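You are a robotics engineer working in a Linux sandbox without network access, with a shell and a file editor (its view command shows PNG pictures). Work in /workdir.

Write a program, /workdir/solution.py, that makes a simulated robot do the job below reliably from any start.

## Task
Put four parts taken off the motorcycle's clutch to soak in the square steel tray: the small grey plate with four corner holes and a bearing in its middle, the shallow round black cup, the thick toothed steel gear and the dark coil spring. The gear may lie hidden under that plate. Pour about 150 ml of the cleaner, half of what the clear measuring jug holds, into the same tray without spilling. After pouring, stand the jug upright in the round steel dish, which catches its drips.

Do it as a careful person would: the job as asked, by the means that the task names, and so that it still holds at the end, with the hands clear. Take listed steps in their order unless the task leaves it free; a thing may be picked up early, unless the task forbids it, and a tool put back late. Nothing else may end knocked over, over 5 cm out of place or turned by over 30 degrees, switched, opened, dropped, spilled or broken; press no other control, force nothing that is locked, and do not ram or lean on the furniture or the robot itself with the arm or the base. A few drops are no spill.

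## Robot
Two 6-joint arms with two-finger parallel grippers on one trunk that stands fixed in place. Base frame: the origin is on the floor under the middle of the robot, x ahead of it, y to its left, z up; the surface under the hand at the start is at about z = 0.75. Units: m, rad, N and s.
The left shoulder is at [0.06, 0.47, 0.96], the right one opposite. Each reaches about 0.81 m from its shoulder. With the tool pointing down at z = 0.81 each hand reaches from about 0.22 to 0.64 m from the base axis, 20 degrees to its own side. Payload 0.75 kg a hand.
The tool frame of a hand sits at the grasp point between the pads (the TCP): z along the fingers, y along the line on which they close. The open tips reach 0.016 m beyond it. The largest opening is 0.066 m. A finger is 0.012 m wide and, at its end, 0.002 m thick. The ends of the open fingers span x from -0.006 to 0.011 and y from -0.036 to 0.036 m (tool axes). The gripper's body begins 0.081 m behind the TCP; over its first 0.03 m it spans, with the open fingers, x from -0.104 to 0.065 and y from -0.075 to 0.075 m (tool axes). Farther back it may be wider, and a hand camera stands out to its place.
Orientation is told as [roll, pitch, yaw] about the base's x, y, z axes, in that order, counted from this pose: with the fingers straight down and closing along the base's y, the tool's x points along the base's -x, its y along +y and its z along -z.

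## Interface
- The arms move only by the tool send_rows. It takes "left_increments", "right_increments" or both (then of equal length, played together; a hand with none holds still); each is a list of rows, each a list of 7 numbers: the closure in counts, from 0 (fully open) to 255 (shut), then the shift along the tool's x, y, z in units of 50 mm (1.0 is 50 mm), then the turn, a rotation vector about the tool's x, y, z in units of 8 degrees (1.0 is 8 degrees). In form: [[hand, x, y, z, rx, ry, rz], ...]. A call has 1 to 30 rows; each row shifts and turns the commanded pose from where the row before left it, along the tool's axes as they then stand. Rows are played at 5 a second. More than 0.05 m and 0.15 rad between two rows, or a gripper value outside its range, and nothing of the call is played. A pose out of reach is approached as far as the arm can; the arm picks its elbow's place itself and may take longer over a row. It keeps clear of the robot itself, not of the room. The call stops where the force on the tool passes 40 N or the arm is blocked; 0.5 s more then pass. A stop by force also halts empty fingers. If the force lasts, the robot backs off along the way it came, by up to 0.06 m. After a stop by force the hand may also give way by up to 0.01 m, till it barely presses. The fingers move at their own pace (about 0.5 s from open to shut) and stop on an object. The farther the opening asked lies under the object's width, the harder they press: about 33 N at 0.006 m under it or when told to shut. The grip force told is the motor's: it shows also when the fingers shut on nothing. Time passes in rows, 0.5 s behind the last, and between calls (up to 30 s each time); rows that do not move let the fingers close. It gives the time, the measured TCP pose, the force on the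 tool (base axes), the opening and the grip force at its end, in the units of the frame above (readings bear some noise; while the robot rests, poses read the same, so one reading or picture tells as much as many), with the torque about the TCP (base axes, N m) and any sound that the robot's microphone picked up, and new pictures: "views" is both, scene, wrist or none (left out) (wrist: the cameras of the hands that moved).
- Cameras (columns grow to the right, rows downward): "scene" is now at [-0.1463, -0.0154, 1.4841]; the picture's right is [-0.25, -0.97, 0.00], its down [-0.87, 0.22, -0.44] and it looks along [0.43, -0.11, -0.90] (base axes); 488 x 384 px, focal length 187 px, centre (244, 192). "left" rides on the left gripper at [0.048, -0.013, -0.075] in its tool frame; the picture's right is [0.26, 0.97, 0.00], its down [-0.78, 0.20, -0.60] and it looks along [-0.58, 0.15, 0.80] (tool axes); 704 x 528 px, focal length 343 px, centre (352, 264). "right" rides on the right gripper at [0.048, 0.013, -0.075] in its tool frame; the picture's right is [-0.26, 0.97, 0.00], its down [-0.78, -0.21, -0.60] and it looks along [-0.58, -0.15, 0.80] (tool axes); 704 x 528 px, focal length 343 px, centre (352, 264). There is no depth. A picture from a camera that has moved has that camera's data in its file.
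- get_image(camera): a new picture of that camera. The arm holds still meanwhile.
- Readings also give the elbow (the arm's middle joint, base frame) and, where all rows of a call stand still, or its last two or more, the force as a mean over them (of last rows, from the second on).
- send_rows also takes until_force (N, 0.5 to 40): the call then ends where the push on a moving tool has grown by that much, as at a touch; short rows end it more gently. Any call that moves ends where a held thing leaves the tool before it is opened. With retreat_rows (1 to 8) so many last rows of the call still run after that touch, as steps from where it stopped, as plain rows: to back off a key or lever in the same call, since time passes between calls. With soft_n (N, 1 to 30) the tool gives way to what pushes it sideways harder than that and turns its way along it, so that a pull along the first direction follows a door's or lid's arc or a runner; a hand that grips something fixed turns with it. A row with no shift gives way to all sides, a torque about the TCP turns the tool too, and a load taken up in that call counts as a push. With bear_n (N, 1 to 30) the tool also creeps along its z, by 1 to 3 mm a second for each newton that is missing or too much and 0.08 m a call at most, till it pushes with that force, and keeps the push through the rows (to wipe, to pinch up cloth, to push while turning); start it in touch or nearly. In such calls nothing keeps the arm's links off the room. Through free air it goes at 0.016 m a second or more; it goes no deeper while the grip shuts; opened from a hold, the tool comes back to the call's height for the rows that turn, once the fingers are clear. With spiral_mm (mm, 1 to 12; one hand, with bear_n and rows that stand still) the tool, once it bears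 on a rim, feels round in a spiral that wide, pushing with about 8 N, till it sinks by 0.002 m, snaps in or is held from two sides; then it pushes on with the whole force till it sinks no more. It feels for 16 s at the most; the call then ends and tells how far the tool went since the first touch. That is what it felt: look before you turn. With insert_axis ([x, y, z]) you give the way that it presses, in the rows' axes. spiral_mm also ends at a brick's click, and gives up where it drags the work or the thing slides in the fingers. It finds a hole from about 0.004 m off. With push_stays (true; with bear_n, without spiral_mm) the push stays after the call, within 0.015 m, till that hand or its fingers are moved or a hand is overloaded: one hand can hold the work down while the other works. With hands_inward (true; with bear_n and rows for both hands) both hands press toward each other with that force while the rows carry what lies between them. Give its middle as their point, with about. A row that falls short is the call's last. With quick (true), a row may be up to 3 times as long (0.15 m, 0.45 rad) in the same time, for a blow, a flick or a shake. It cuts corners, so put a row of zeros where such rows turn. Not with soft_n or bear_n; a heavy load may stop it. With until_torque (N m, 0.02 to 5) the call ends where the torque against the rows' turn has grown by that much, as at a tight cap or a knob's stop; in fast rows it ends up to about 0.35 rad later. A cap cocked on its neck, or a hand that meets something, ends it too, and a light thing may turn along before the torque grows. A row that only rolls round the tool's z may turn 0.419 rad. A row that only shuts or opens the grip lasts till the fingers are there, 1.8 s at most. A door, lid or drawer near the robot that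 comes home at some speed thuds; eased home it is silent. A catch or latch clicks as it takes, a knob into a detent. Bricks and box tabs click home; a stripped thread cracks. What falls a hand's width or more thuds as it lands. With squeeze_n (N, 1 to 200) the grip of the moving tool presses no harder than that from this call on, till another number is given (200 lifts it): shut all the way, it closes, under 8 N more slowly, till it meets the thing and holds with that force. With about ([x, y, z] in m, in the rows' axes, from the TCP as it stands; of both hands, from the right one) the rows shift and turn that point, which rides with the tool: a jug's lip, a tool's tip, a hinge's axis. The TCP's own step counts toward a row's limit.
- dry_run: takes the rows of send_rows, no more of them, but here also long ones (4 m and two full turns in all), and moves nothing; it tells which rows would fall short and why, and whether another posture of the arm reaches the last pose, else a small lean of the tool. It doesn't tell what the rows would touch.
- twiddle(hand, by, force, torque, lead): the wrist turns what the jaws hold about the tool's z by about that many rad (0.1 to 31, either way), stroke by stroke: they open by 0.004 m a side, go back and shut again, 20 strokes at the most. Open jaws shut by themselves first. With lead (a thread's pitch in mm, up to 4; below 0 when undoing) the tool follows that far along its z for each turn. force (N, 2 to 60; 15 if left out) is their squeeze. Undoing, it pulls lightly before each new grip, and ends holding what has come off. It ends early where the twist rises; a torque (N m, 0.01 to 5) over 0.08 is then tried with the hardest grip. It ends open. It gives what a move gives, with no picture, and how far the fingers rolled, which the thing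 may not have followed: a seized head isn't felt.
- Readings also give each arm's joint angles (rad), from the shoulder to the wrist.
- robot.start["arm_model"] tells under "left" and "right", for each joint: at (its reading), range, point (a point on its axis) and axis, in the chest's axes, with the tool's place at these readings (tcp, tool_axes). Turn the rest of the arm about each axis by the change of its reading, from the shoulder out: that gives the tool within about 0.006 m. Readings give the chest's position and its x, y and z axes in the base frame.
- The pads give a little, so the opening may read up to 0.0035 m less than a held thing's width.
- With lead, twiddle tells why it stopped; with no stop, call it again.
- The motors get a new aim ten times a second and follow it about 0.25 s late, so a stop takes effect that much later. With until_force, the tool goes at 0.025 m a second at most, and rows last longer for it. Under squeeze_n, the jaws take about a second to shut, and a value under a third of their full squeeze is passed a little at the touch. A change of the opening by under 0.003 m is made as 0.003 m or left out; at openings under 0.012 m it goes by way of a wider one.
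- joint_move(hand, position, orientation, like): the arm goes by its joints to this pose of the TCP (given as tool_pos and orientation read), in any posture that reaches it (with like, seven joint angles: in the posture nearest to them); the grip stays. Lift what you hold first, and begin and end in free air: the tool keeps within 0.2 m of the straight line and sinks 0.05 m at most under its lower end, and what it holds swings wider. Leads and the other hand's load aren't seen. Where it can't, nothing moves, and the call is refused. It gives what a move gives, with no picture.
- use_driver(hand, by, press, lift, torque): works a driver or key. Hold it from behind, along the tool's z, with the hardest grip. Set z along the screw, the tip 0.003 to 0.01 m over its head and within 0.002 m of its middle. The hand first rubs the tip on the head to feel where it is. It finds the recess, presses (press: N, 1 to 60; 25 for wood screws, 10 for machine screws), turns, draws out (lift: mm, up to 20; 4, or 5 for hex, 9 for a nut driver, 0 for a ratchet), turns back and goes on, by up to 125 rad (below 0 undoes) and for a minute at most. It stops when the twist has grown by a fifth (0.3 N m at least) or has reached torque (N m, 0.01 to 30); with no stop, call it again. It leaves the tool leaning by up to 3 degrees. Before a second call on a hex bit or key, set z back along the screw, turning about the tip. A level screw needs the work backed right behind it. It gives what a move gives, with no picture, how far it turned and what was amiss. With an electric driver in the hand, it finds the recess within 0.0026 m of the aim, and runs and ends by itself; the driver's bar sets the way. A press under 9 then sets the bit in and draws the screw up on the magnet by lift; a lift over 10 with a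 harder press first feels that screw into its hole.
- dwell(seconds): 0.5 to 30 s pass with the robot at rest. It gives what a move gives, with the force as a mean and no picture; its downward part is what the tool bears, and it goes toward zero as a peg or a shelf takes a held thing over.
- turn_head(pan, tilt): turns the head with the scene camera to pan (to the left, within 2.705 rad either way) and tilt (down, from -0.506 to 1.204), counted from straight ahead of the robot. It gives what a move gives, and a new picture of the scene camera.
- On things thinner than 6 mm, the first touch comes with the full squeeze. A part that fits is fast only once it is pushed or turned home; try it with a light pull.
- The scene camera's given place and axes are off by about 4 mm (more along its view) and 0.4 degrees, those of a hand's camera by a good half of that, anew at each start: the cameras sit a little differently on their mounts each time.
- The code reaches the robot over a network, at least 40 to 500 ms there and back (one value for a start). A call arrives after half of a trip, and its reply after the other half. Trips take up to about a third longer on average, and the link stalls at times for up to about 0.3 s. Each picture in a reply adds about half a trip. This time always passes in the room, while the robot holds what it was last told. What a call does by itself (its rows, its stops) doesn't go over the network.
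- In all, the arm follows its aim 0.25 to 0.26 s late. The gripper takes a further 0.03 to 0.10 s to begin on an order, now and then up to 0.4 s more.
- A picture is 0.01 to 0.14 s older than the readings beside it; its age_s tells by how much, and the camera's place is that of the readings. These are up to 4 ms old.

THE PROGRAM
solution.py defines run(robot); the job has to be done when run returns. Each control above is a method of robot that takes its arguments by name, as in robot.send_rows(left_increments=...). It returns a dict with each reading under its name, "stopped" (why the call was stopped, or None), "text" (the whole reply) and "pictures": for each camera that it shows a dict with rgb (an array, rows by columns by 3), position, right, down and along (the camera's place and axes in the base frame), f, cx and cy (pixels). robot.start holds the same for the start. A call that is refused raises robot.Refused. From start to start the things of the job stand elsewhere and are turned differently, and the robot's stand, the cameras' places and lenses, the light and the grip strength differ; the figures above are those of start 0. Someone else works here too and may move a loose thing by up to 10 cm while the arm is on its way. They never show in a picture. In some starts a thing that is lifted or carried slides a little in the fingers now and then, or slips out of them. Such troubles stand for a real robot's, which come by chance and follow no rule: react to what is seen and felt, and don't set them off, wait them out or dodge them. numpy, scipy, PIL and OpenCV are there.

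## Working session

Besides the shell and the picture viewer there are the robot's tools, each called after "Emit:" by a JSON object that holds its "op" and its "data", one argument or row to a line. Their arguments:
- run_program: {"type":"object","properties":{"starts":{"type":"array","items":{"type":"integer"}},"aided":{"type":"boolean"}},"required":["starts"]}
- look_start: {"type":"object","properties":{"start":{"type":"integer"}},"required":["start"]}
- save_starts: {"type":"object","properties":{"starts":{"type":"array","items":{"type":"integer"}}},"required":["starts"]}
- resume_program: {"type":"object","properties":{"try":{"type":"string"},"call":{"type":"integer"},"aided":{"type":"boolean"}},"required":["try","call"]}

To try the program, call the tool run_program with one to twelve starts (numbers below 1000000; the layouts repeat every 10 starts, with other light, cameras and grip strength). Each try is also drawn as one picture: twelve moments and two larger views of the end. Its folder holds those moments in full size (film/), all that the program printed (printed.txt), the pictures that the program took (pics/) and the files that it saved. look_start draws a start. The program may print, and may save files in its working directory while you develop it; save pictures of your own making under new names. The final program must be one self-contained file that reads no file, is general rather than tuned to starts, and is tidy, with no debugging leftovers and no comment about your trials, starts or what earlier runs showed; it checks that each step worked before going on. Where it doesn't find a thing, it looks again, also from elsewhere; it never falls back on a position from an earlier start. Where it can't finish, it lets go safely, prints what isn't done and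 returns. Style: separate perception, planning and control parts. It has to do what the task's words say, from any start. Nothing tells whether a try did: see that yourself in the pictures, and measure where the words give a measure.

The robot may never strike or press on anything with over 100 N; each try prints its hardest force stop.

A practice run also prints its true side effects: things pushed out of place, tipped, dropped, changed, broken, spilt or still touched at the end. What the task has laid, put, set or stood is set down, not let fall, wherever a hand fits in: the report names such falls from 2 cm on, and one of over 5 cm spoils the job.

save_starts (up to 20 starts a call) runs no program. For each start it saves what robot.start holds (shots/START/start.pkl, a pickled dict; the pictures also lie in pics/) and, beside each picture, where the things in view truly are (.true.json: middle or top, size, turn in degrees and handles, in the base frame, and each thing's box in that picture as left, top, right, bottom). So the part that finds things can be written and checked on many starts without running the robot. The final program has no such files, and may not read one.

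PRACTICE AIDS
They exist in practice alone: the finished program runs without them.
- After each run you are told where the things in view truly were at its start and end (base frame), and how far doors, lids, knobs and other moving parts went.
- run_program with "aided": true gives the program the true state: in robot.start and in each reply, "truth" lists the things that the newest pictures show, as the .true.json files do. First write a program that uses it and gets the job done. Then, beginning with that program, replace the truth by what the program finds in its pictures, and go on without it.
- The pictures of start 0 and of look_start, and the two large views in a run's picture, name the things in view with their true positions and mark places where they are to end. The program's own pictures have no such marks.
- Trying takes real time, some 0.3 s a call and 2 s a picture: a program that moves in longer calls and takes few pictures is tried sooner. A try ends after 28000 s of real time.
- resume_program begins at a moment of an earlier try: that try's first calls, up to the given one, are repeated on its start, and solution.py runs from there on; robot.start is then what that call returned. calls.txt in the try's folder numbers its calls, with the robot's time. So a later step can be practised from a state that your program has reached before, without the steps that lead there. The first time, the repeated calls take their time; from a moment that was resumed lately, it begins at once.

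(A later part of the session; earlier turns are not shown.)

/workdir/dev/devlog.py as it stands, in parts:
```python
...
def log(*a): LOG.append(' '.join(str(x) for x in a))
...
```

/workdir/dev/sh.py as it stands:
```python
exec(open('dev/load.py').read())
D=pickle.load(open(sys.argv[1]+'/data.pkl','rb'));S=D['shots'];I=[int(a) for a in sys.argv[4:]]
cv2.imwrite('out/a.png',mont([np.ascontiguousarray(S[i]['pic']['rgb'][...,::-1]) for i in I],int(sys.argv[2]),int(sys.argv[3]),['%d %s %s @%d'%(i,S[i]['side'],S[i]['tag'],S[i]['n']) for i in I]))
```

Emit:
{"op": "run_program", "data": {
  "starts": [70,71,72,73,74,75,76,77,78,79],
  "aided": true
}}

```text
start 70: the program ran to its end; ended at 822 s after 326 calls; force stops 0; side effects: none; picture: runs/030_start70/film.png
truly, at the start (base frame, m): clutch lifter plate middle [0.632, 0.066, 0.774], turned -112.0 degrees; steel soaking tray middle [0.343, 0.172, 0.77], turned -124.0 degrees; oil spinner cup middle [0.585, 0.044, 0.76], turned -90.0 degrees; primary drive gear middle [0.639, 0.079, 0.76], turned -90.0 degrees; used clutch spring middle [0.572, 0.2, 0.759], turned -90.0 degrees; measuring jug middle [0.389, -0.1, 0.822], turned -90.0 degrees; steel bolt dish middle [0.562, -0.216, 0.766], turned -173.0 degrees; wire brush middle [0.265, -0.27, 0.77], turned 88.0 degrees; blue plastic scraper middle [0.374, -0.244, 0.761], turned 85.0 degrees; socket extension bar middle [0.644, 0.253, 0.763], turned -90.0 degrees; small nut middle [0.604, 0.393, 0.752], turned -80.0 degrees; black side panel middle [0.653, 0.051, 0.762], turned -90.0 degrees; steel socket middle [0.681, 0.122, 0.764], turned -163.0 degrees; low round stool middle [0.565, 0.553, 0.833], turned -90.0 degrees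; clutch flange bolt middle [0.667, 0.034, 0.757], turned 75.0 degrees; short steel bar middle [0.706, 0.206, 0.755], turned -90.0 degrees
truly, at the end (base frame, m): clutch lifter plate middle [0.392, 0.175, 0.76], turned -79.0 degrees; steel soaking tray middle [0.343, 0.172, 0.77], turned -124.0 degrees; oil spinner cup middle [0.343, 0.123, 0.761], turned -175.0 degrees; primary drive gear middle [0.342, 0.217, 0.761], turned 18.0 degrees; measuring jug middle [0.56, -0.228, 0.826], turned -94.0 degrees; steel bolt dish middle [0.562, -0.216, 0.766], turned -173.0 degrees; blue plastic scraper middle [0.374, -0.244, 0.761], turned 85.0 degrees; wire brush middle [0.265, -0.27, 0.77], turned 88.0 degrees; oily grey rag middle [0.29, -0.55, 0.758], its own corners [[0.351, -0.473, 0.751], [0.386, -0.562, 0.751], [0.261, -0.656, 0.751], [0.201, -0.539, 0.749]], 72% lying open; low round stool middle [0.565, 0.553, 0.833], turned -90.0 degrees; new friction plate middle [0.515, -0.498, 0.76], turned -57.0 degrees; new friction plate middle [0.515, -0.497, 0.757], turned -68.0 degrees; new friction plate middle [0.515, -0.496, 0.754], turned -79.0 degrees; new friction plate middle [0.515, -0.495, 0.751], turned -90.0 degrees
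Done.

start 71: the program ran to its end; ended at 729 s after 341 calls; force stops 0; side effects: none; picture: runs/030_start71/film.png
truly, at the start (base frame, m): clutch lifter plate middle [0.632, 0.116, 0.774], turned -112.0 degrees; steel soaking tray middle [0.365, 0.188, 0.77], turned 167.0 degrees; oil spinner cup middle [0.585, 0.094, 0.76], turned -90.0 degrees; used clutch spring middle [0.572, 0.25, 0.759], turned -90.0 degrees; measuring jug middle [0.389, -0.05, 0.822], turned -90.0 degrees; steel bolt dish middle [0.548, -0.2, 0.766], turned -83.0 degrees; wire brush middle [0.265, -0.22, 0.77], turned 88.0 degrees; blue plastic scraper middle [0.374, -0.194, 0.761], turned 85.0 degrees; socket extension bar middle [0.644, 0.302, 0.763], turned -90.0 degrees; small nut middle [0.604, 0.443, 0.752], turned -80.0 degrees; black side panel middle [0.653, 0.101, 0.762], turned -90.0 degrees; low round stool middle [0.566, 0.603, 0.833], turned -90.0 degrees; clutch flange bolt middle [0.667, 0.084, 0.757], turned 75.0 degrees; small washer middle [0.683, -0.175, 0.751], turned -90.0 degrees; clutch flange bolt middle [0.683, 0.095, 0.757], turned 64.0 degrees; steel socket middle [0.681, 0.172, 0.764], turned -163.0 degrees
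truly, at the end (base frame, m): clutch lifter plate middle [0.408, 0.217, 0.76], turned -57.0 degrees; steel soaking tray middle [0.365, 0.188, 0.77], turned 167.0 degrees; oil spinner cup middle [0.336, 0.15, 0.761], turned 159.0 degrees; primary drive gear middle [0.402, 0.149, 0.761], turned -88.0 degrees; measuring jug middle [0.546, -0.215, 0.826], turned -91.0 degrees; steel bolt dish middle [0.548, -0.2, 0.766], turned -83.0 degrees; blue plastic scraper middle [0.374, -0.194, 0.761], turned 85.0 degrees; oily grey rag middle [0.29, -0.5, 0.758], its own corners [[0.351, -0.423, 0.751], [0.385, -0.512, 0.751], [0.261, -0.606, 0.751], [0.201, -0.489, 0.749]], 72% lying open; wire brush middle [0.265, -0.22, 0.77], turned 88.0 degrees; new friction plate middle [0.515, -0.448, 0.76], turned -57.0 degrees; new friction plate middle [0.515, -0.447, 0.757], turned -68.0 degrees; new friction plate middle [0.515, -0.446, 0.754], turned -79.0 degrees; new friction plate middle [0.515, -0.445, 0.751], turned -90.0 degrees; low round stool middle [0.566, 0.603, 0.833], turned -90.0 degrees
Done.

start 72: the program ran to its end; ended at 1221 s after 477 calls; force stops 0; side effects: oil jug tipped; spilled 148 ml or g; oil jug is still touched; something was spilt; picture: runs/030_start72/film.png
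truly, at the start (base frame, m): clutch lifter plate middle [0.582, 0.066, 0.774], turned -112.0 degrees; steel soaking tray middle [0.312, 0.25, 0.77], turned -4.0 degrees; oil spinner cup middle [0.535, 0.044, 0.76], turned -90.0 degrees; primary drive gear middle [0.589, 0.079, 0.76], turned -90.0 degrees; used clutch spring middle [0.522, 0.2, 0.759], turned -90.0 degrees; measuring jug middle [0.288, -0.021, 0.822], turned 101.0 degrees; steel bolt dish middle [0.513, -0.224, 0.766], turned 91.0 degrees; blue plastic scraper middle [0.324, -0.244, 0.761], turned 85.0 degrees; wire brush middle [0.215, -0.27, 0.77], turned 88.0 degrees; black side panel middle [0.603, 0.051, 0.762], turned -90.0 degrees; clutch flange bolt middle [0.617, 0.034, 0.757], turned 75.0 degrees; small washer middle [0.633, -0.225, 0.751], turned -90.0 degrees; clutch flange bolt middle [0.633, 0.045, 0.757], turned 64.0 degrees; clutch flange bolt middle [0.636, 0.057, 0.757], turned 61.0 degrees; clutch flange bolt middle [0.636, 0.071, 0.758], turned 56.0 degrees; steel socket middle [0.631, 0.122, 0.764], turned -163.0 degrees
truly, at the end (base frame, m): clutch lifter plate middle [0.28, 0.213, 0.76], turned 153.0 degrees; steel soaking tray middle [0.312, 0.25, 0.77], turned -4.0 degrees; oil spinner cup middle [0.353, 0.269, 0.761], turned -74.0 degrees; primary drive gear middle [0.273, 0.28, 0.761], turned -60.0 degrees; used clutch spring middle [0.345, 0.205, 0.763], turned -2.0 degrees; measuring jug middle [0.392, -0.056, 0.825], turned 46.0 degrees; steel bolt dish middle [0.513, -0.224, 0.766], turned 91.0 degrees; blue plastic scraper middle [0.324, -0.244, 0.761], turned 85.0 degrees; wire brush middle [0.215, -0.27, 0.77], turned 88.0 degrees; black side panel middle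 [0.615, 0.048, 0.762], turned -84.0 degrees; steel socket middle [0.635, 0.122, 0.765], turned -157.0 degrees; low round stool middle [0.515, 0.553, 0.833], turned -90.0 degrees; socket extension bar middle [0.593, 0.252, 0.763], turned -90.0 degrees; short steel bar middle [0.656, 0.206, 0.755], turned -90.0 degrees; worn friction plate middle [0.743, 0.113, 0.757], turned -57.0 degrees; steel clutch plate middle [0.755, 0.114, 0.76], turned -40.0 degrees
stand_jug : no free way for the jug
stand_jug : no free way for the jug
stand_jug : no free way for the jug
stand_jug : no free way for the jug
stand_jug : no free way for the jug
put_back: no free way for the jug
Not done: the jug is not in the dish

start 73: the program did not end by itself; ended at 82 s after 36 calls; force stops 0; side effects: none; picture: runs/030_start73/film.png
truly, at the start (base frame, m): clutch lifter plate middle [0.632, 0.066, 0.774], turned -112.0 degrees; steel soaking tray middle [0.34, 0.181, 0.77], turned -103.0 degrees; oil spinner cup middle [0.585, 0.044, 0.76], turned -90.0 degrees; primary drive gear middle [0.639, 0.079, 0.76], turned -90.0 degrees; used clutch spring middle [0.572, 0.2, 0.759], turned -90.0 degrees; measuring jug middle [0.389, -0.1, 0.822], turned -90.0 degrees; steel bolt dish middle [0.54, -0.17, 0.766], turned -90.0 degrees; wire brush middle [0.265, -0.27, 0.77], turned 88.0 degrees; blue plastic scraper middle [0.374, -0.244, 0.761], turned 85.0 degrees; black side panel middle [0.653, 0.051, 0.762], turned -90.0 degrees; clutch flange bolt middle [0.667, 0.034, 0.757], turned 75.0 degrees; clutch flange bolt middle [0.683, 0.045, 0.757], turned 64.0 degrees; clutch flange bolt middle [0.686, 0.057, 0.757], turned 61.0 degrees; clutch flange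 bolt middle [0.686, 0.071, 0.758], turned 56.0 degrees; small washer middle [0.683, -0.225, 0.751], turned -90.0 degrees
truly, at the end (base frame, m): clutch lifter plate middle [0.632, 0.066, 0.774], turned -112.0 degrees; steel soaking tray middle [0.34, 0.181, 0.77], turned -103.0 degrees; oil spinner cup middle [0.585, 0.044, 0.76], turned -90.0 degrees; primary drive gear middle [0.639, 0.079, 0.76], turned -90.0 degrees; used clutch spring middle [0.572, 0.2, 0.759], turned -90.0 degrees; measuring jug middle [0.389, -0.1, 0.822], turned -90.0 degrees; steel bolt dish middle [0.54, -0.17, 0.766], turned -90.0 degrees; blue plastic scraper middle [0.374, -0.244, 0.761], turned 85.0 degrees; wire brush middle [0.265, -0.27, 0.77], turned 88.0 degrees; oily grey rag middle [0.29, -0.55, 0.758], its own corners [[0.351, -0.473, 0.751], [0.385, -0.562, 0.751], [0.261, -0.656, 0.751], [0.201, -0.539, 0.749]], 72% lying open; low round stool middle [0.566, 0.553, 0.833], turned -90.0 degrees; new friction plate middle [0.515, -0.498, 0.76], turned -57.0 degrees; new friction plate middle [0.515, -0.497, 0.757], turned -68.0 degrees; new friction plate middle [0.515, -0.496, 0.754], turned -79.0 degrees; new friction plate middle [0.515, -0.495, 0.751], turned -90.0 degrees

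start 74: the program ran to its end; ended at 705 s after 316 calls; force stops 0; side effects: none; picture: runs/030_start74/film.png
truly, at the start (base frame, m): clutch lifter plate middle [0.582, 0.016, 0.774], turned -112.0 degrees; steel soaking tray middle [0.305, 0.057, 0.77], turned -170.0 degrees; oil spinner cup middle [0.535, -0.006, 0.76], turned -90.0 degrees; primary drive gear middle [0.589, 0.029, 0.76], turned -90.0 degrees; used clutch spring middle [0.522, 0.15, 0.759], turned -90.0 degrees; measuring jug middle [0.339, -0.15, 0.822], turned -90.0 degrees; steel bolt dish middle [0.49, -0.22, 0.766], turned -90.0 degrees; wire brush middle [0.215, -0.32, 0.77], turned 88.0 degrees; blue plastic scraper middle [0.324, -0.294, 0.761], turned 85.0 degrees; socket extension bar middle [0.594, 0.202, 0.763], turned -90.0 degrees; black side panel middle [0.603, 0.001, 0.762], turned -90.0 degrees; steel socket middle [0.631, 0.072, 0.764], turned -163.0 degrees; clutch flange bolt middle [0.617, -0.016, 0.757], turned 75.0 degrees; clutch flange bolt middle [0.636, 0.021, 0.758], turned 56.0 degrees; clutch flange bolt middle [0.636, 0.007, 0.757], turned 61.0 degrees; clutch flange bolt middle [0.633, -0.005, 0.757], turned 64.0 degrees
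truly, at the end (base frame, m): clutch lifter plate middle [0.339, 0.092, 0.76], turned -32.0 degrees; steel soaking tray middle [0.305, 0.057, 0.77], turned -170.0 degrees; oil spinner cup middle [0.271, 0.028, 0.761], turned 134.0 degrees; primary drive gear middle [0.354, 0.03, 0.761], turned -81.0 degrees; measuring jug middle [0.488, -0.232, 0.826], turned -91.0 degrees; steel bolt dish middle [0.49, -0.22, 0.766], turned -90.0 degrees; blue plastic scraper middle [0.324, -0.294, 0.761], turned 85.0 degrees; low round stool middle [0.516, 0.503, 0.833], turned -90.0 degrees; wire brush middle [0.215, -0.32, 0.77], turned 88.0 degrees; new friction plate middle [0.465, -0.548, 0.76], turned -57.0 degrees; new friction plate middle [0.465, -0.547, 0.757], turned -68.0 degrees; new friction plate middle [0.465, -0.546, 0.754], turned -79.0 degrees; new friction plate middle [0.465, -0.545, 0.751], turned -90.0 degrees; oily grey rag middle [0.24, -0.6, 0.758], its own corners [[0.301, -0.523, 0.751], [0.335, -0.612, 0.751], [0.211, -0.706, 0.751], [0.151, -0.589, 0.749]], 72% lying open
Done.

start 75: the program ran to its end; ended at 1103 s after 441 calls; force stops 0; side effects: none; picture: runs/030_start75/film.png
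truly, at the start (base frame, m): clutch lifter plate middle [0.582, 0.066, 0.774], turned -112.0 degrees; steel soaking tray middle [0.321, 0.247, 0.77], turned 104.0 degrees; oil spinner cup middle [0.535, 0.044, 0.76], turned -90.0 degrees; primary drive gear middle [0.589, 0.079, 0.76], turned -90.0 degrees; used clutch spring middle [0.522, 0.2, 0.759], turned -90.0 degrees; measuring jug middle [0.281, 0.029, 0.822], turned 144.0 degrees; steel bolt dish middle [0.486, -0.257, 0.766], turned 138.0 degrees; wire brush middle [0.215, -0.27, 0.77], turned 88.0 degrees; blue plastic scraper middle [0.324, -0.244, 0.761], turned 85.0 degrees; black side panel middle [0.603, 0.051, 0.762], turned -90.0 degrees; clutch flange bolt middle [0.617, 0.034, 0.757], turned 75.0 degrees; clutch flange bolt middle [0.633, 0.045, 0.757], turned 64.0 degrees; clutch flange bolt middle [0.636, 0.057, 0.757], turned 61.0 degrees; clutch flange bolt middle [0.636, 0.071, 0.758], turned 56.0 degrees; steel socket middle [0.631, 0.122, 0.764], turned -163.0 degrees; small washer middle [0.633, -0.225, 0.751], turned -90.0 degrees
truly, at the end (base frame, m): clutch lifter plate middle [0.349, 0.282, 0.76], turned -62.0 degrees; steel soaking tray middle [0.321, 0.247, 0.77], turned 104.0 degrees; oil spinner cup middle [0.29, 0.22, 0.761], turned 140.0 degrees; primary drive gear middle [0.359, 0.211, 0.761], turned -101.0 degrees; measuring jug middle [0.472, -0.251, 0.826], turned 163.0 degrees; steel bolt dish middle [0.486, -0.257, 0.766], turned 138.0 degrees; blue plastic scraper middle [0.324, -0.244, 0.761], turned 85.0 degrees; low round stool middle [0.515, 0.553, 0.833], turned -90.0 degrees; wire brush middle [0.215, -0.27, 0.77], turned 88.0 degrees; new friction plate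 middle [0.465, -0.498, 0.76], turned -57.0 degrees; new friction plate middle [0.465, -0.497, 0.757], turned -68.0 degrees; new friction plate middle [0.465, -0.496, 0.754], turned -79.0 degrees; new friction plate middle [0.465, -0.495, 0.751], turned -90.0 degrees; oily grey rag middle [0.24, -0.55, 0.758], its own corners [[0.301, -0.473, 0.751], [0.336, -0.562, 0.751], [0.211, -0.656, 0.751], [0.151, -0.539, 0.749]], 72% lying open
soak gear: the fingers missed the gear
Done.

start 76: the program ran to its end; ended at 2226 s after 1096 calls; force stops 1, the hardest at 52 N; side effects: oil jug tipped; spilled 201 ml or g; bolt dish was pushed out of place; something was spilt; picture: runs/030_start76/film.png
truly, at the start (base frame, m): clutch lifter plate middle [0.632, 0.066, 0.774], turned -112.0 degrees; steel soaking tray middle [0.328, 0.212, 0.77], turned 63.0 degrees; oil spinner cup middle [0.585, 0.044, 0.76], turned -90.0 degrees; primary drive gear middle [0.639, 0.079, 0.76], turned -90.0 degrees; used clutch spring middle [0.572, 0.2, 0.759], turned -90.0 degrees; measuring jug middle [0.389, -0.1, 0.822], turned -90.0 degrees; steel bolt dish middle [0.524, -0.3, 0.766], turned 16.0 degrees; wire brush middle [0.265, -0.27, 0.77], turned 88.0 degrees; blue plastic scraper middle [0.374, -0.244, 0.761], turned 85.0 degrees
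truly, at the end (base frame, m): clutch lifter plate middle [0.274, 0.195, 0.76], turned 114.0 degrees; steel soaking tray middle [0.328, 0.212, 0.77], turned 63.0 degrees; oil spinner cup middle [0.375, 0.226, 0.761], turned -61.0 degrees; primary drive gear middle [0.334, 0.166, 0.761], turned -140.0 degrees; measuring jug middle [0.433, -0.39, 0.803], turned 37.0 degrees; steel bolt dish middle [0.568, -0.325, 0.766], turned 55.0 degrees; blue plastic scraper middle [0.36, -0.246, 0.761], turned 77.0 degrees; wire brush middle [0.265, -0.27, 0.77], turned 88.0 degrees; oily grey rag middle [0.29, -0.55, 0.758], its own corners [[0.351, -0.473, 0.751], [0.385, -0.562, 0.751], [0.261, -0.656, 0.751], [0.201, -0.539, 0.749]], 72% lying open; new friction plate middle [0.515, -0.498, 0.76], turned -57.0 degrees; low round stool middle [0.566, 0.553, 0.833], turned -90.0 degrees; new friction plate middle [0.515, -0.497, 0.757], turned -68.0 degrees; new friction plate middle [0.515, -0.496, 0.754], turned -79.0 degrees; new friction plate middle [0.515, -0.495, 0.751], turned -90.0 degrees
pour : the jug is not to be seen in the hand
pour : the jug is not to be seen in the hand
pour : the jug is not to be seen in the hand
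pour : the jug is not to be seen in the hand
pour : the jug is not to be seen in the hand
put_back: stopped in row 3 (right hand): the force on the tool passed its limit at 52 N (the readings are from after the stop); the commanded pose is now the measured one
stand_jug : the jug is not to be seen
stand_jug : the jug is not to be seen
stand_jug : the jug is not to be seen
stand_jug : the jug is not to be seen
stand_jug : the jug is not to be seen
Not done: the cleaner is not poured; the jug is not in the dish

start 77: the program did not end by itself; ended at 117 s after 42 calls; force stops 0; side effects: none; picture: runs/030_start77/film.png
truly, at the start (base frame, m): clutch lifter plate middle [0.632, 0.066, 0.774], turned -112.0 degrees; steel soaking tray middle [0.381, 0.102, 0.77], turned 5.0 degrees; oil spinner cup middle [0.585, 0.044, 0.76], turned -90.0 degrees; primary drive gear middle [0.639, 0.079, 0.76], turned -90.0 degrees; used clutch spring middle [0.572, 0.2, 0.759], turned -90.0 degrees; measuring jug middle [0.389, -0.1, 0.822], turned -90.0 degrees; steel bolt dish middle [0.564, -0.308, 0.766], turned -176.0 degrees; wire brush middle [0.265, -0.27, 0.77], turned 88.0 degrees; blue plastic scraper middle [0.374, -0.244, 0.761], turned 85.0 degrees; socket extension bar middle [0.644, 0.253, 0.763], turned -90.0 degrees; black side panel middle [0.653, 0.051, 0.762], turned -90.0 degrees; steel socket middle [0.681, 0.122, 0.764], turned -163.0 degrees
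truly, at the end (base frame, m): clutch lifter plate middle [0.632, 0.066, 0.774], turned -112.0 degrees; steel soaking tray middle [0.381, 0.102, 0.77], turned 5.0 degrees; oil spinner cup middle [0.585, 0.044, 0.76], turned -90.0 degrees; primary drive gear middle [0.639, 0.079, 0.76], turned -90.0 degrees; used clutch spring middle [0.572, 0.2, 0.759], turned -90.0 degrees; measuring jug middle [0.389, -0.1, 0.822], turned -90.0 degrees; steel bolt dish middle [0.564, -0.308, 0.766], turned -176.0 degrees; black side panel middle [0.653, 0.051, 0.762], turned -90.0 degrees; clutch flange bolt middle [0.667, 0.034, 0.757], turned 75.0 degrees; steel socket middle [0.681, 0.122, 0.764], turned -163.0 degrees; clutch flange bolt middle [0.686, 0.071, 0.758], turned 56.0 degrees; clutch flange bolt middle [0.683, 0.045, 0.757], turned 64.0 degrees; clutch flange bolt middle [0.686, 0.057, 0.757], turned 61.0 degrees; socket extension bar middle [0.644, 0.253, 0.763], turned -90.0 degrees; short steel bar middle [0.706, 0.206, 0.755], turned -90.0 degrees; worn friction plate middle [0.789, 0.109, 0.757], turned -56.0 degrees

start 78: the program did not end by itself; ended at 79 s after 36 calls; force stops 0; side effects: none; picture: runs/030_start78/film.png
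truly, at the start (base frame, m): clutch lifter plate middle [0.582, 0.066, 0.774], turned -112.0 degrees; steel soaking tray middle [0.324, 0.11, 0.77], turned -84.0 degrees; oil spinner cup middle [0.535, 0.044, 0.76], turned -90.0 degrees; primary drive gear middle [0.589, 0.079, 0.76], turned -90.0 degrees; used clutch spring middle [0.522, 0.2, 0.759], turned -90.0 degrees; measuring jug middle [0.339, -0.1, 0.822], turned -90.0 degrees; steel bolt dish middle [0.521, -0.173, 0.766], turned 180.0 degrees; blue plastic scraper middle [0.324, -0.244, 0.761], turned 85.0 degrees; wire brush middle [0.215, -0.27, 0.77], turned 88.0 degrees; black side panel middle [0.603, 0.051, 0.762], turned -90.0 degrees; clutch flange bolt middle [0.617, 0.034, 0.757], turned 75.0 degrees; small washer middle [0.633, -0.225, 0.751], turned -90.0 degrees; socket extension bar middle [0.594, 0.253, 0.763], turned -90.0 degrees; clutch flange bolt middle [0.633, 0.045, 0.757], turned 64.0 degrees; steel socket middle [0.631, 0.122, 0.764], turned -163.0 degrees; clutch flange bolt middle [0.636, 0.057, 0.757], turned 61.0 degrees
truly, at the end (base frame, m): clutch lifter plate middle [0.582, 0.066, 0.774], turned -112.0 degrees; steel soaking tray middle [0.324, 0.11, 0.77], turned -84.0 degrees; oil spinner cup middle [0.535, 0.044, 0.76], turned -90.0 degrees; primary drive gear middle [0.589, 0.079, 0.76], turned -90.0 degrees; used clutch spring middle [0.522, 0.2, 0.759], turned -90.0 degrees; measuring jug middle [0.339, -0.1, 0.822], turned -90.0 degrees; steel bolt dish middle [0.521, -0.173, 0.766], turned 180.0 degrees; blue plastic scraper middle [0.324, -0.244, 0.761], turned 85.0 degrees; low round stool middle [0.515, 0.553, 0.833], turned -90.0 degrees; wire brush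 middle [0.215, -0.27, 0.77], turned 88.0 degrees; new friction plate middle [0.465, -0.498, 0.76], turned -57.0 degrees; new friction plate middle [0.465, -0.497, 0.757], turned -68.0 degrees; new friction plate middle [0.465, -0.496, 0.754], turned -79.0 degrees; new friction plate middle [0.465, -0.495, 0.751], turned -90.0 degrees; oily grey rag middle [0.24, -0.55, 0.758], its own corners [[0.301, -0.473, 0.751], [0.336, -0.562, 0.751], [0.211, -0.656, 0.751], [0.151, -0.539, 0.749]], 72% lying open

start 79: the program did not end by itself; ended at 150 s after 58 calls; force stops 0; side effects: lifter plate is still touched; picture: runs/030_start79/film.png
truly, at the start (base frame, m): clutch lifter plate middle [0.582, 0.066, 0.774], turned -112.0 degrees; steel soaking tray middle [0.29, 0.216, 0.77], turned -169.0 degrees; oil spinner cup middle [0.535, 0.044, 0.76], turned -90.0 degrees; primary drive gear middle [0.589, 0.079, 0.76], turned -90.0 degrees; used clutch spring middle [0.522, 0.2, 0.759], turned -90.0 degrees; measuring jug middle [0.339, -0.1, 0.822], turned -90.0 degrees; steel bolt dish middle [0.518, -0.242, 0.766], turned 85.0 degrees; blue plastic scraper middle [0.324, -0.244, 0.761], turned 85.0 degrees; wire brush middle [0.215, -0.27, 0.77], turned 88.0 degrees; socket extension bar middle [0.594, 0.253, 0.763], turned -90.0 degrees; black side panel middle [0.603, 0.051, 0.762], turned -90.0 degrees; steel socket middle [0.631, 0.122, 0.764], turned -163.0 degrees; clutch flange bolt middle [0.617, 0.034, 0.757], turned 75.0 degrees; short steel bar middle [0.656, 0.206, 0.755], turned -90.0 degrees; clutch flange bolt middle [0.636, 0.071, 0.758], turned 56.0 degrees; clutch flange bolt middle [0.636, 0.057, 0.757], turned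 61.0 degrees
truly, at the end (base frame, m): clutch lifter plate middle [0.58, 0.067, 0.809], turned -112.0 degrees; steel soaking tray middle [0.29, 0.216, 0.77], turned -169.0 degrees; oil spinner cup middle [0.535, 0.044, 0.76], turned -90.0 degrees; primary drive gear middle [0.589, 0.079, 0.76], turned -90.0 degrees; measuring jug middle [0.339, -0.1, 0.822], turned -90.0 degrees; steel bolt dish middle [0.518, -0.242, 0.766], turned 85.0 degrees; black side panel middle [0.603, 0.051, 0.762], turned -90.0 degrees; clutch flange bolt middle [0.617, 0.034, 0.757], turned 75.0 degrees; clutch flange bolt middle [0.636, 0.071, 0.758], turned 56.0 degrees; clutch flange bolt middle [0.636, 0.057, 0.757], turned 61.0 degrees; clutch flange bolt middle [0.633, 0.045, 0.757], turned 64.0 degrees; steel socket middle [0.631, 0.122, 0.764], turned -163.0 degrees; short steel bar middle [0.656, 0.206, 0.755], turned -90.0 degrees; worn friction plate middle [0.739, 0.109, 0.757], turned -56.0 degrees; socket extension bar middle [0.594, 0.253, 0.763], turned -90.0 degrees; steel clutch plate middle [0.751, 0.11, 0.76], turned -39.0 degrees
```

```bash
cd /workdir; free -m | head -2; cat /sys/fs/cgroup/memory.max /sys/fs/cgroup/memory.events 2>/dev/null | tr '\n' ' '; for r in 73 77 78 79; do ls runs/030_start$r | tr '\n' ' '; cat runs/030_start$r/printed.txt | tail -2; echo; done; echo 76; dev/lg 030_start76 'bring_jug' 'take|glide|shut|FREE|seat|refit_jug|true tilt|lift|carry|contents|STOP|tipped|pour' 42
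```

```text
               total        used        free      shared  buff/cache   available
Mem:            3984         360        3622          13         231        3624
calls.txt film film.png pics printed.txt solution.py 
calls.txt film film.png pics printed.txt solution.py 
calls.txt film film.png pics printed.txt solution.py 
calls.txt film film.png pics printed.txt solution.py 
76
   210 jug_contents V55+5 [ 0.3886 -0.0846  0.7498] y89 t0.0 = 296.706  
> 212 472s take right Plan(0.26 [ 0.387 -0.156  0.882] h-1 l1.57)
   glide 222 right err [-0.9 -0.8 -1.1] [ 0.1 -0.1  0.1] w0.0300
   shut 223 right e [ 0.4 -1.   1.5] w0.0095 F 33.0
> 223 498s lift right 0.815
   ~seat jug 224 [-53.  64.   1.] t 3 w0.0092
   glide 224 right err [-0.8 -0.7 -7.8] [-1.1  1.  -0.3] w0.0092
   233 refit_jug V61+3 [ 0.3893 -0.0867  0.815 ] y88 t0.2 = [ 0.388  -0.093   0.8098] y90 t3.3 f0.35  
      true tilt 3 [0.389, -0.105, 0.883] model [ 0.3893 -0.0867  0.815 ] y88 t0.2
   233 jug_contents V61+3 [ 0.388  -0.093   0.8098] y90 t3.3 = 301.684  
> 234 516s carry right Plan(0.26 [0.399 0.038 0.953] h28 l1.57)
   ~seat jug 235 [16. 92. -6.] t 62 w0.0105
   245 refit_jug V65+3 [0.3609 0.0984 0.8119] y120 t1.1 = [0.3646 0.0598 0.7997] y123 t13.4 f0.10  
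      true tilt 62 [0.396, 0.023, 0.852] model [0.3609 0.0984 0.8119] y120 t1.1
   251 refit_jug V68+3 [0.3611 0.0986 0.8122] y120 t1.1 = [0.3519 0.0989 0.8079] y108 t8.9 f0.12  
      true tilt 62 [0.397, 0.023, 0.853] model [0.3611 0.0986 0.8122] y120 t1.1
   258 refit_jug V71+3 [0.3619 0.0982 0.8126] y120 t0.9 = [0.3477 0.134  0.8339] y114 t19.2 f0.12  
      true tilt 62 [0.397, 0.023, 0.853] model [0.3619 0.0982 0.8126] y120 t0.9
> 258 550s lift right 0.815
   glide 259 right err [-1.3  1.5 -1.1] [0.4 0.3 0.5] w0.0105
> 260 556s pour 
> 260 556s carry right Plan(0.27 [0.399 0.038 0.953] h28 l1.57)
   271 refit_jug V75+3 [0.3626 0.1035 0.8226] y120 t0.6 = [0.337  0.1257 0.8381] y125 t14.7 f0.13  
      true tilt 62 [0.399, 0.028, 0.862] model [0.3626 0.1035 0.8226] y120 t0.6
   278 refit_jug V78+3 [0.3627 0.1042 0.8233] y120 t0.9 = [0.3606 0.1412 0.8391] y122 t14.5 f0.09  
      true tilt 61 [0.399, 0.028, 0.863] model [0.3627 0.1042 0.8233] y120 t0.9
   285 refit_jug V81+3 [0.363  0.1041 0.8231] y120 t0.9 = [0.3526 0.1422 0.8449] y111 t19.6 f0.13  
      true tilt 61 [0.399, 0.028, 0.863] model [0.363  0.1041 0.8231] y120 t0.9
> 285 592s lift right 0.815
   glide 286 right err [ 0.1 -0.4 -1.5] [-0.1  0.2 -0.1] w0.0105
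> 287 598s pour 
> 287 598s carry right Plan(0.27 [0.399 0.038 0.953] h28 l1.57)
   299 refit_jug V85+3 [0.364  0.1029 0.8209] y120 t0.4 = [0.3984 0.0248 0.8098] y128 t32.4 f0.10  
      true tilt 62 [0.4, 0.027, 0.861] model [0.364  0.1029 0.8209] y120 t0.4
   307 refit_jug V88+3 [0.3637 0.1045 0.8222] y121 t0.7 = [0.3538 0.1457 0.8433] y123 t17.3 f0.11  
      true tilt 62 [0.4, 0.029, 0.863] model [0.3637 0.1045 0.8222] y121 t0.7
   314 refit_jug V91+3 [0.364  0.1038 0.8218] y121 t0.7 = [0.3524 0.1454 0.8451] y110 t19.6 f0.13  
      true tilt 62 [0.4, 0.028, 0.862] model [0.364  0.1038 0.8218] y121 t0.7
> 314 636s lift right 0.815
   glide 315 right err [-1.1  1.4  1.6] [0.1 0.1 0.4] w0.0105
> 316 642s pour 
> 316 642s carry right Plan(0.27 [0.399 0.038 0.953] h28 l1.57)
```

```bash
cd /workdir; dev/lg 030_start72 'hand_over' 'take|glide|shut|FREE|seat|refit_jug|true tilt|lift|carry|STOP|turn|WEAK|set_down|sightings jug' 48
```

```text
> 384 998s carry left Plan(0.65 [ 0.365 -0.029  0.947] h-91 l1.59)
   ~seat jug 385 [-58. -66.   2.] t 1 w0.0078
   393 refit_jug V110+3 [ 0.2976 -0.0342  0.8174] y-170 t1.4 = [ 0.2987 -0.0356  0.817 ] y-171 t1.4 f0.34  
      true tilt 2 [0.304, -0.032, 0.89] model [ 0.2976 -0.0342  0.8174] y-170 t1.4
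   glide 395 left err [ 1.7 -1.1  1.5] [-0.1 -0.6 -0. ] w0.0078
> 395 1042s set_down left [ 0.3642 -0.0264  0.8808] y-1 t88.6
   glide 396 left err [-0.1 -2.   3. ] [-0.4  0.1  0.1] w0.0078
   glide 398 left err [ 1.9 -1.2  2.3] [-0.1  0.1 -0.1] w0.0078
   glide 400 left err [-0.2 -0.4  1.7] [-0.5 -0.3  0.3] w0.0309
   424 sightings jug V119+5 1.000 = [ 0.2939 -0.0358  0.7492] y-173 t0.0 f0.41  
> 425 1108s take right Plan(0.79 [ 0.364 -0.027  0.881] h97 l1.44)
   glide 436 right err [-0.5 -0.2 -0.8] [ 0.3 -0.   0. ] w0.0306
   shut 437 right e [1.7 1.7 2.9] w0.0093 F 26.2
> 437 1142s lift right 0.815
   ~seat jug 438 [-62.  63.   8.] t 4 w0.0090
   glide 438 right err [ -2.3  -0.6 -12.6] [-0.9 -0.3  0.5] w0.0090
   ~seat jug 440 [ 7. 91. -2.] t 66 w0.0102
   447 refit_jug V125+3 [ 0.2921 -0.0485  0.8235] y-174 t6.8 = [ 0.3299 -0.0546  0.8086] y-169 t14.7 f0.10  
      true tilt 66 [0.371, -0.039, 0.862] model [ 0.2921 -0.0485  0.8235] y-174 t6.8
   453 refit_jug V128+3 [ 0.292  -0.0486  0.8239] y-174 t6.8 = [ 0.2717 -0.0403  0.8363] y-172 t12.2 f0.11  
      true tilt 66 [0.371, -0.039, 0.862] model [ 0.292  -0.0486  0.8239] y-174 t6.8
   459 refit_jug V131+3 [ 0.2924 -0.0483  0.8242] y-174 t6.7 = [ 0.2778 -0.102   0.857 ] y-172 t31.6 f0.17  
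      true tilt 66 [0.371, -0.039, 0.863] model [ 0.2924 -0.0483  0.8242] y-174 t6.7
> 460 1188s carry right Plan(-inf )
> 460 1188s lift right 0.815
   ~seat jug 461 [ 5. 90. -9.] t 66 w0.0102
   glide 461 right err [ 1.4  4.3 15.4] [ 2.2 -0.7  0. ] w0.0102
   ~seat jug 464 [ 8. 90. -9.] t 68 w0.0105
> 465 1197s carry right Plan(-inf )
> 465 1197s lift right 0.815
   glide 466 right err [ 7.7 -4.4 11.8] [ 1.2  1.  -1. ] w0.0099
   ~seat jug 467 [  8.  89. -14.] t 74 w0.0102
   ~seat jug 468 [ 11.  89. -12.] t 71 w0.0102
   ~seat jug 469 [ 17.  87. -16.] t 77 w0.0102
   ~seat jug 470 [ 21.  86. -15.] t 81 w0.0078
> 470 1207s carry right Plan(-inf )
> 470 1207s lift right 0.815
   glide 471 right err [-1.3 -0.3 -1. ] [-0.4  0.5  0.3] w0.0078
> 471 1209s carry right Plan(-inf )
> 471 1209s lift right 0.815
   glide 472 right err [-2.   1.4 -4.5] [0.2 0.5 0.4] w0.0078
   ~seat jug 473 [ 23.  85. -12.] t 81 w0.0078
   ~seat jug 474 [ 22.  86. -17.] t 82 w0.0075
> 476 1219s carry right Plan(-inf )
> 476 1219s lift right 0.815
   glide 477 right err [ 1.3 -0.7 -1.4] [-0.2  0.5 -0.5] w0.0075
> 477 1221s carry right Plan(-inf )
```

```bash
cd /workdir; cat > dev/w18.py <<'EOF'
import re,sys,glob
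for r in sys.argv[1:]:
    try: L=open(r+'/log.txt').read().split('\n')
    except: continue
    for i,l in enumerate(L):
        if re.match(r'> .* lift .* 0.815',l) and 'shut' in L[i-1]:
            tk=[x for x in L[:i] if re.match(r'> .* take ',x)][-1];sh=L[i-1]
            se=[x for x in L[i:i+6] if '~seat jug' in x][:1];rf=[x for x in L[i:i+12] if 'refit_jug' in x][:1]
            ct=[x for x in L[:i] if 'jug_contents' in x][-1].split('=')[-1].strip()[:3]
            print(r[5:8],r[-2:],tk.split()[4][0],tk.split()[-1][:5],ct,'shut',' '.join(sh.split()[3:]).replace('e [','['),'| seat',' '.join(se[0].split()[3:]) if se else '')
EOF
python3 dev/w18.py runs/022_* runs/027_* runs/028_* runs/029_* runs/030_*; python3 dev/sh.py runs/030_start76 3 430 60 61 62 63 65 66
```

```text
022 31 r l1.44 318 shut w0.0091 F 29.1 | seat [-48. 65. -1.] t 9 w0.0080
022 32 l l1.44 297 shut w0.0095 F 22.1 | seat [-58. -67. 2.] t 7 w0.0097
022 32 r l1.44 154 shut w0.0088 F 22.2 | seat [-60. 63. 7.] t 7 w0.0077
022 35 l l1.44 296 shut w0.0084 F 30.8 | seat [-54. 62. 4.] t 8 w0.0077
022 35 r l1.44 139 shut w0.0096 F 30.9 | seat [-56. -61. 9.] t 2 w0.0094
022 36 r l1.57 294 shut w0.0076 F 33.0 | seat [-51. 65. -4.] t 4 w0.0067
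027 40 r l1.44 307 shut w0.0096 F 24.6 | seat [-54. 64. 7.] t 7 w0.0096
027 43 r l1.44 305 shut w0.0095 F 33.1 | seat [-50. 62. 10.] t 4 w0.0092
027 44 r l1.31 309 shut w0.0106 F 28.1 | seat [-51. 65. 2.] t 15 w0.0080
027 47 r l1.44 296 shut w0.0082 F 32.8 | seat [-51. 63. -5.] t 8 w0.0075
027 48 r l1.31 306 shut w0.0104 F 33.0 | seat [-55. 64. 4.] t 16 w0.0077
027 49 r l1.31 311 shut w0.0108 F 20.9 | seat [-59. 69. -3.] t 17 w0.0078
028 48 r l1.31 306 shut [ 0. -0.3 0.4] w0.0105 F 33.2 | seat [-55. 63. 4.] t 16 w0.0077
028 51 r l1.57 307 shut [0.8 1.3 3.9] w0.0102 F 32.2 | seat [-50. 64. 1.] t 3 w0.0092
028 52 l l1.44 296 shut [ 0.4 -1.7 0.6] w0.0085 F 26.4 | seat [-46. 64. 2.] t 8 w0.0075
028 52 r l1.44 152 shut [-0.2 2.3 1.4] w0.0095 F 26.9 | seat [-48. -65. 3.] t 9 w0.0080
028 55 l l1.44 298 shut [-1.1 -1. 1.2] w0.0094 F 27.6 | seat [-58. 62. 7.] t 4 w0.0094
028 55 r l1.31 149 shut [-1.5 1.4 3. ] w0.0104 F 28.4 | seat [-57. -63. 9.] t 10 w0.0094
028 56 r l1.57 291 shut [1.6 1.7 4. ] w0.0098 F 33.4 | seat [-53. 64. -0.] t 2 w0.0074
028 57 r l1.44 310 shut [ 0.4 -0.7 3.2] w0.0092 F 33.1 | seat [-52. 63. -1.] t 4 w0.0092
028 58 r l1.31 311 shut [ 1.7 -0.1 1.9] w0.0105 F 25.6 | seat [-55. 63. 6.] t 15 w0.0078
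028 59 r l1.31 291 shut [ 0.3 -0.6 1.1] w0.0099 F 33.7 | seat [-62. 64. -2.] t 14 w0.0076
029 60 r l1.44 306 shut [0.4 0.8 2. ] w0.0083 F 33.3 | seat [-56. 63. 5.] t 8 w0.0076
029 60 r l1.44 224 shut [ 2. -1.3 2.7] w0.0078 F 33.4 | seat [-56. 64. 2.] t 7 w0.0074
029 60 r l1.44 157 shut [ 1.8 -0.2 2.9] w0.0080 F 32.6 | seat [-56. 63. 2.] t 7 w0.0076
029 63 r l1.44 312 shut [ 1. -0.2 1.5] w0.0087 F 22.4 | seat [-50. 65. 4.] t 9 w0.0075
029 63 r l1.31 236 shut [1.1 0.3 2.5] w0.0099 F 21.7 | seat [-55. 62. 12.] t 12 w0.0078
029 63 r l1.44 177 shut [0.3 0.8 4.3] w0.0099 F 21.7 | seat [-54. -63. 6.] t 2 w0.0096
029 64 r l1.31 291 shut [ 1.4 -0.8 0.8] w0.0108 F 33.2 | seat [-52. 66. -1.] t 16 w0.0078
029 64 r l1.31 155 shut [ 0.7 -0.4 1.8] w0.0097 F 33.2 | seat [-52. 65. -2.] t 15 w0.0073
029 65 l l1.44 298 shut [-0.3 -0.4 2.2] w0.0092 F 25.1 | seat [-56. 63. 7.] t 5 w0.0092
029 65 r l1.44 142 shut [-0.7 0.3 3. ] w0.0095 F 25.6 | seat [-56. -64. 5.] t 3 w0.0092
030 70 r l1.44 306 shut [2.2 1.4 1.7] w0.0087 F 32.7 | seat [-55. 63. 3.] t 9 w0.0078
030 71 r l1.57 301 shut [2.1 1.4 4.2] w0.0097 F 33.3 | seat [-50. 64. -2.] t 4 w0.0074
030 72 l l1.44 296 shut [-0.5 -1.1 1.8] w0.0099 F 26.4 | seat [-55. -68. 4.] t 10 w0.0090
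030 72 r l1.44 178 shut [1.7 1.7 2.9] w0.0093 F 26.2 | seat [-62. 63. 8.] t 4 w0.0090
030 74 r l1.31 315 shut [1.5 0.4 1.2] w0.0095 F 32.8 | seat [-52. 65. -0.] t 15 w0.0073
030 75 l l1.44 298 shut [-0.6 -1.1 1.2] w0.0093 F 23.5 | seat [-56. 63. 7.] t 6 w0.0093
030 75 r l1.31 152 shut [-1. 2.4 2.1] w0.0108 F 23.3 | seat [-54. -66. 4.] t 14 w0.0086
030 76 r l1.57 296 shut [ 0.4 -1. 1.5] w0.0095 F 33.0 | seat [-53. 64. 1.] t 3 w0.0092
```

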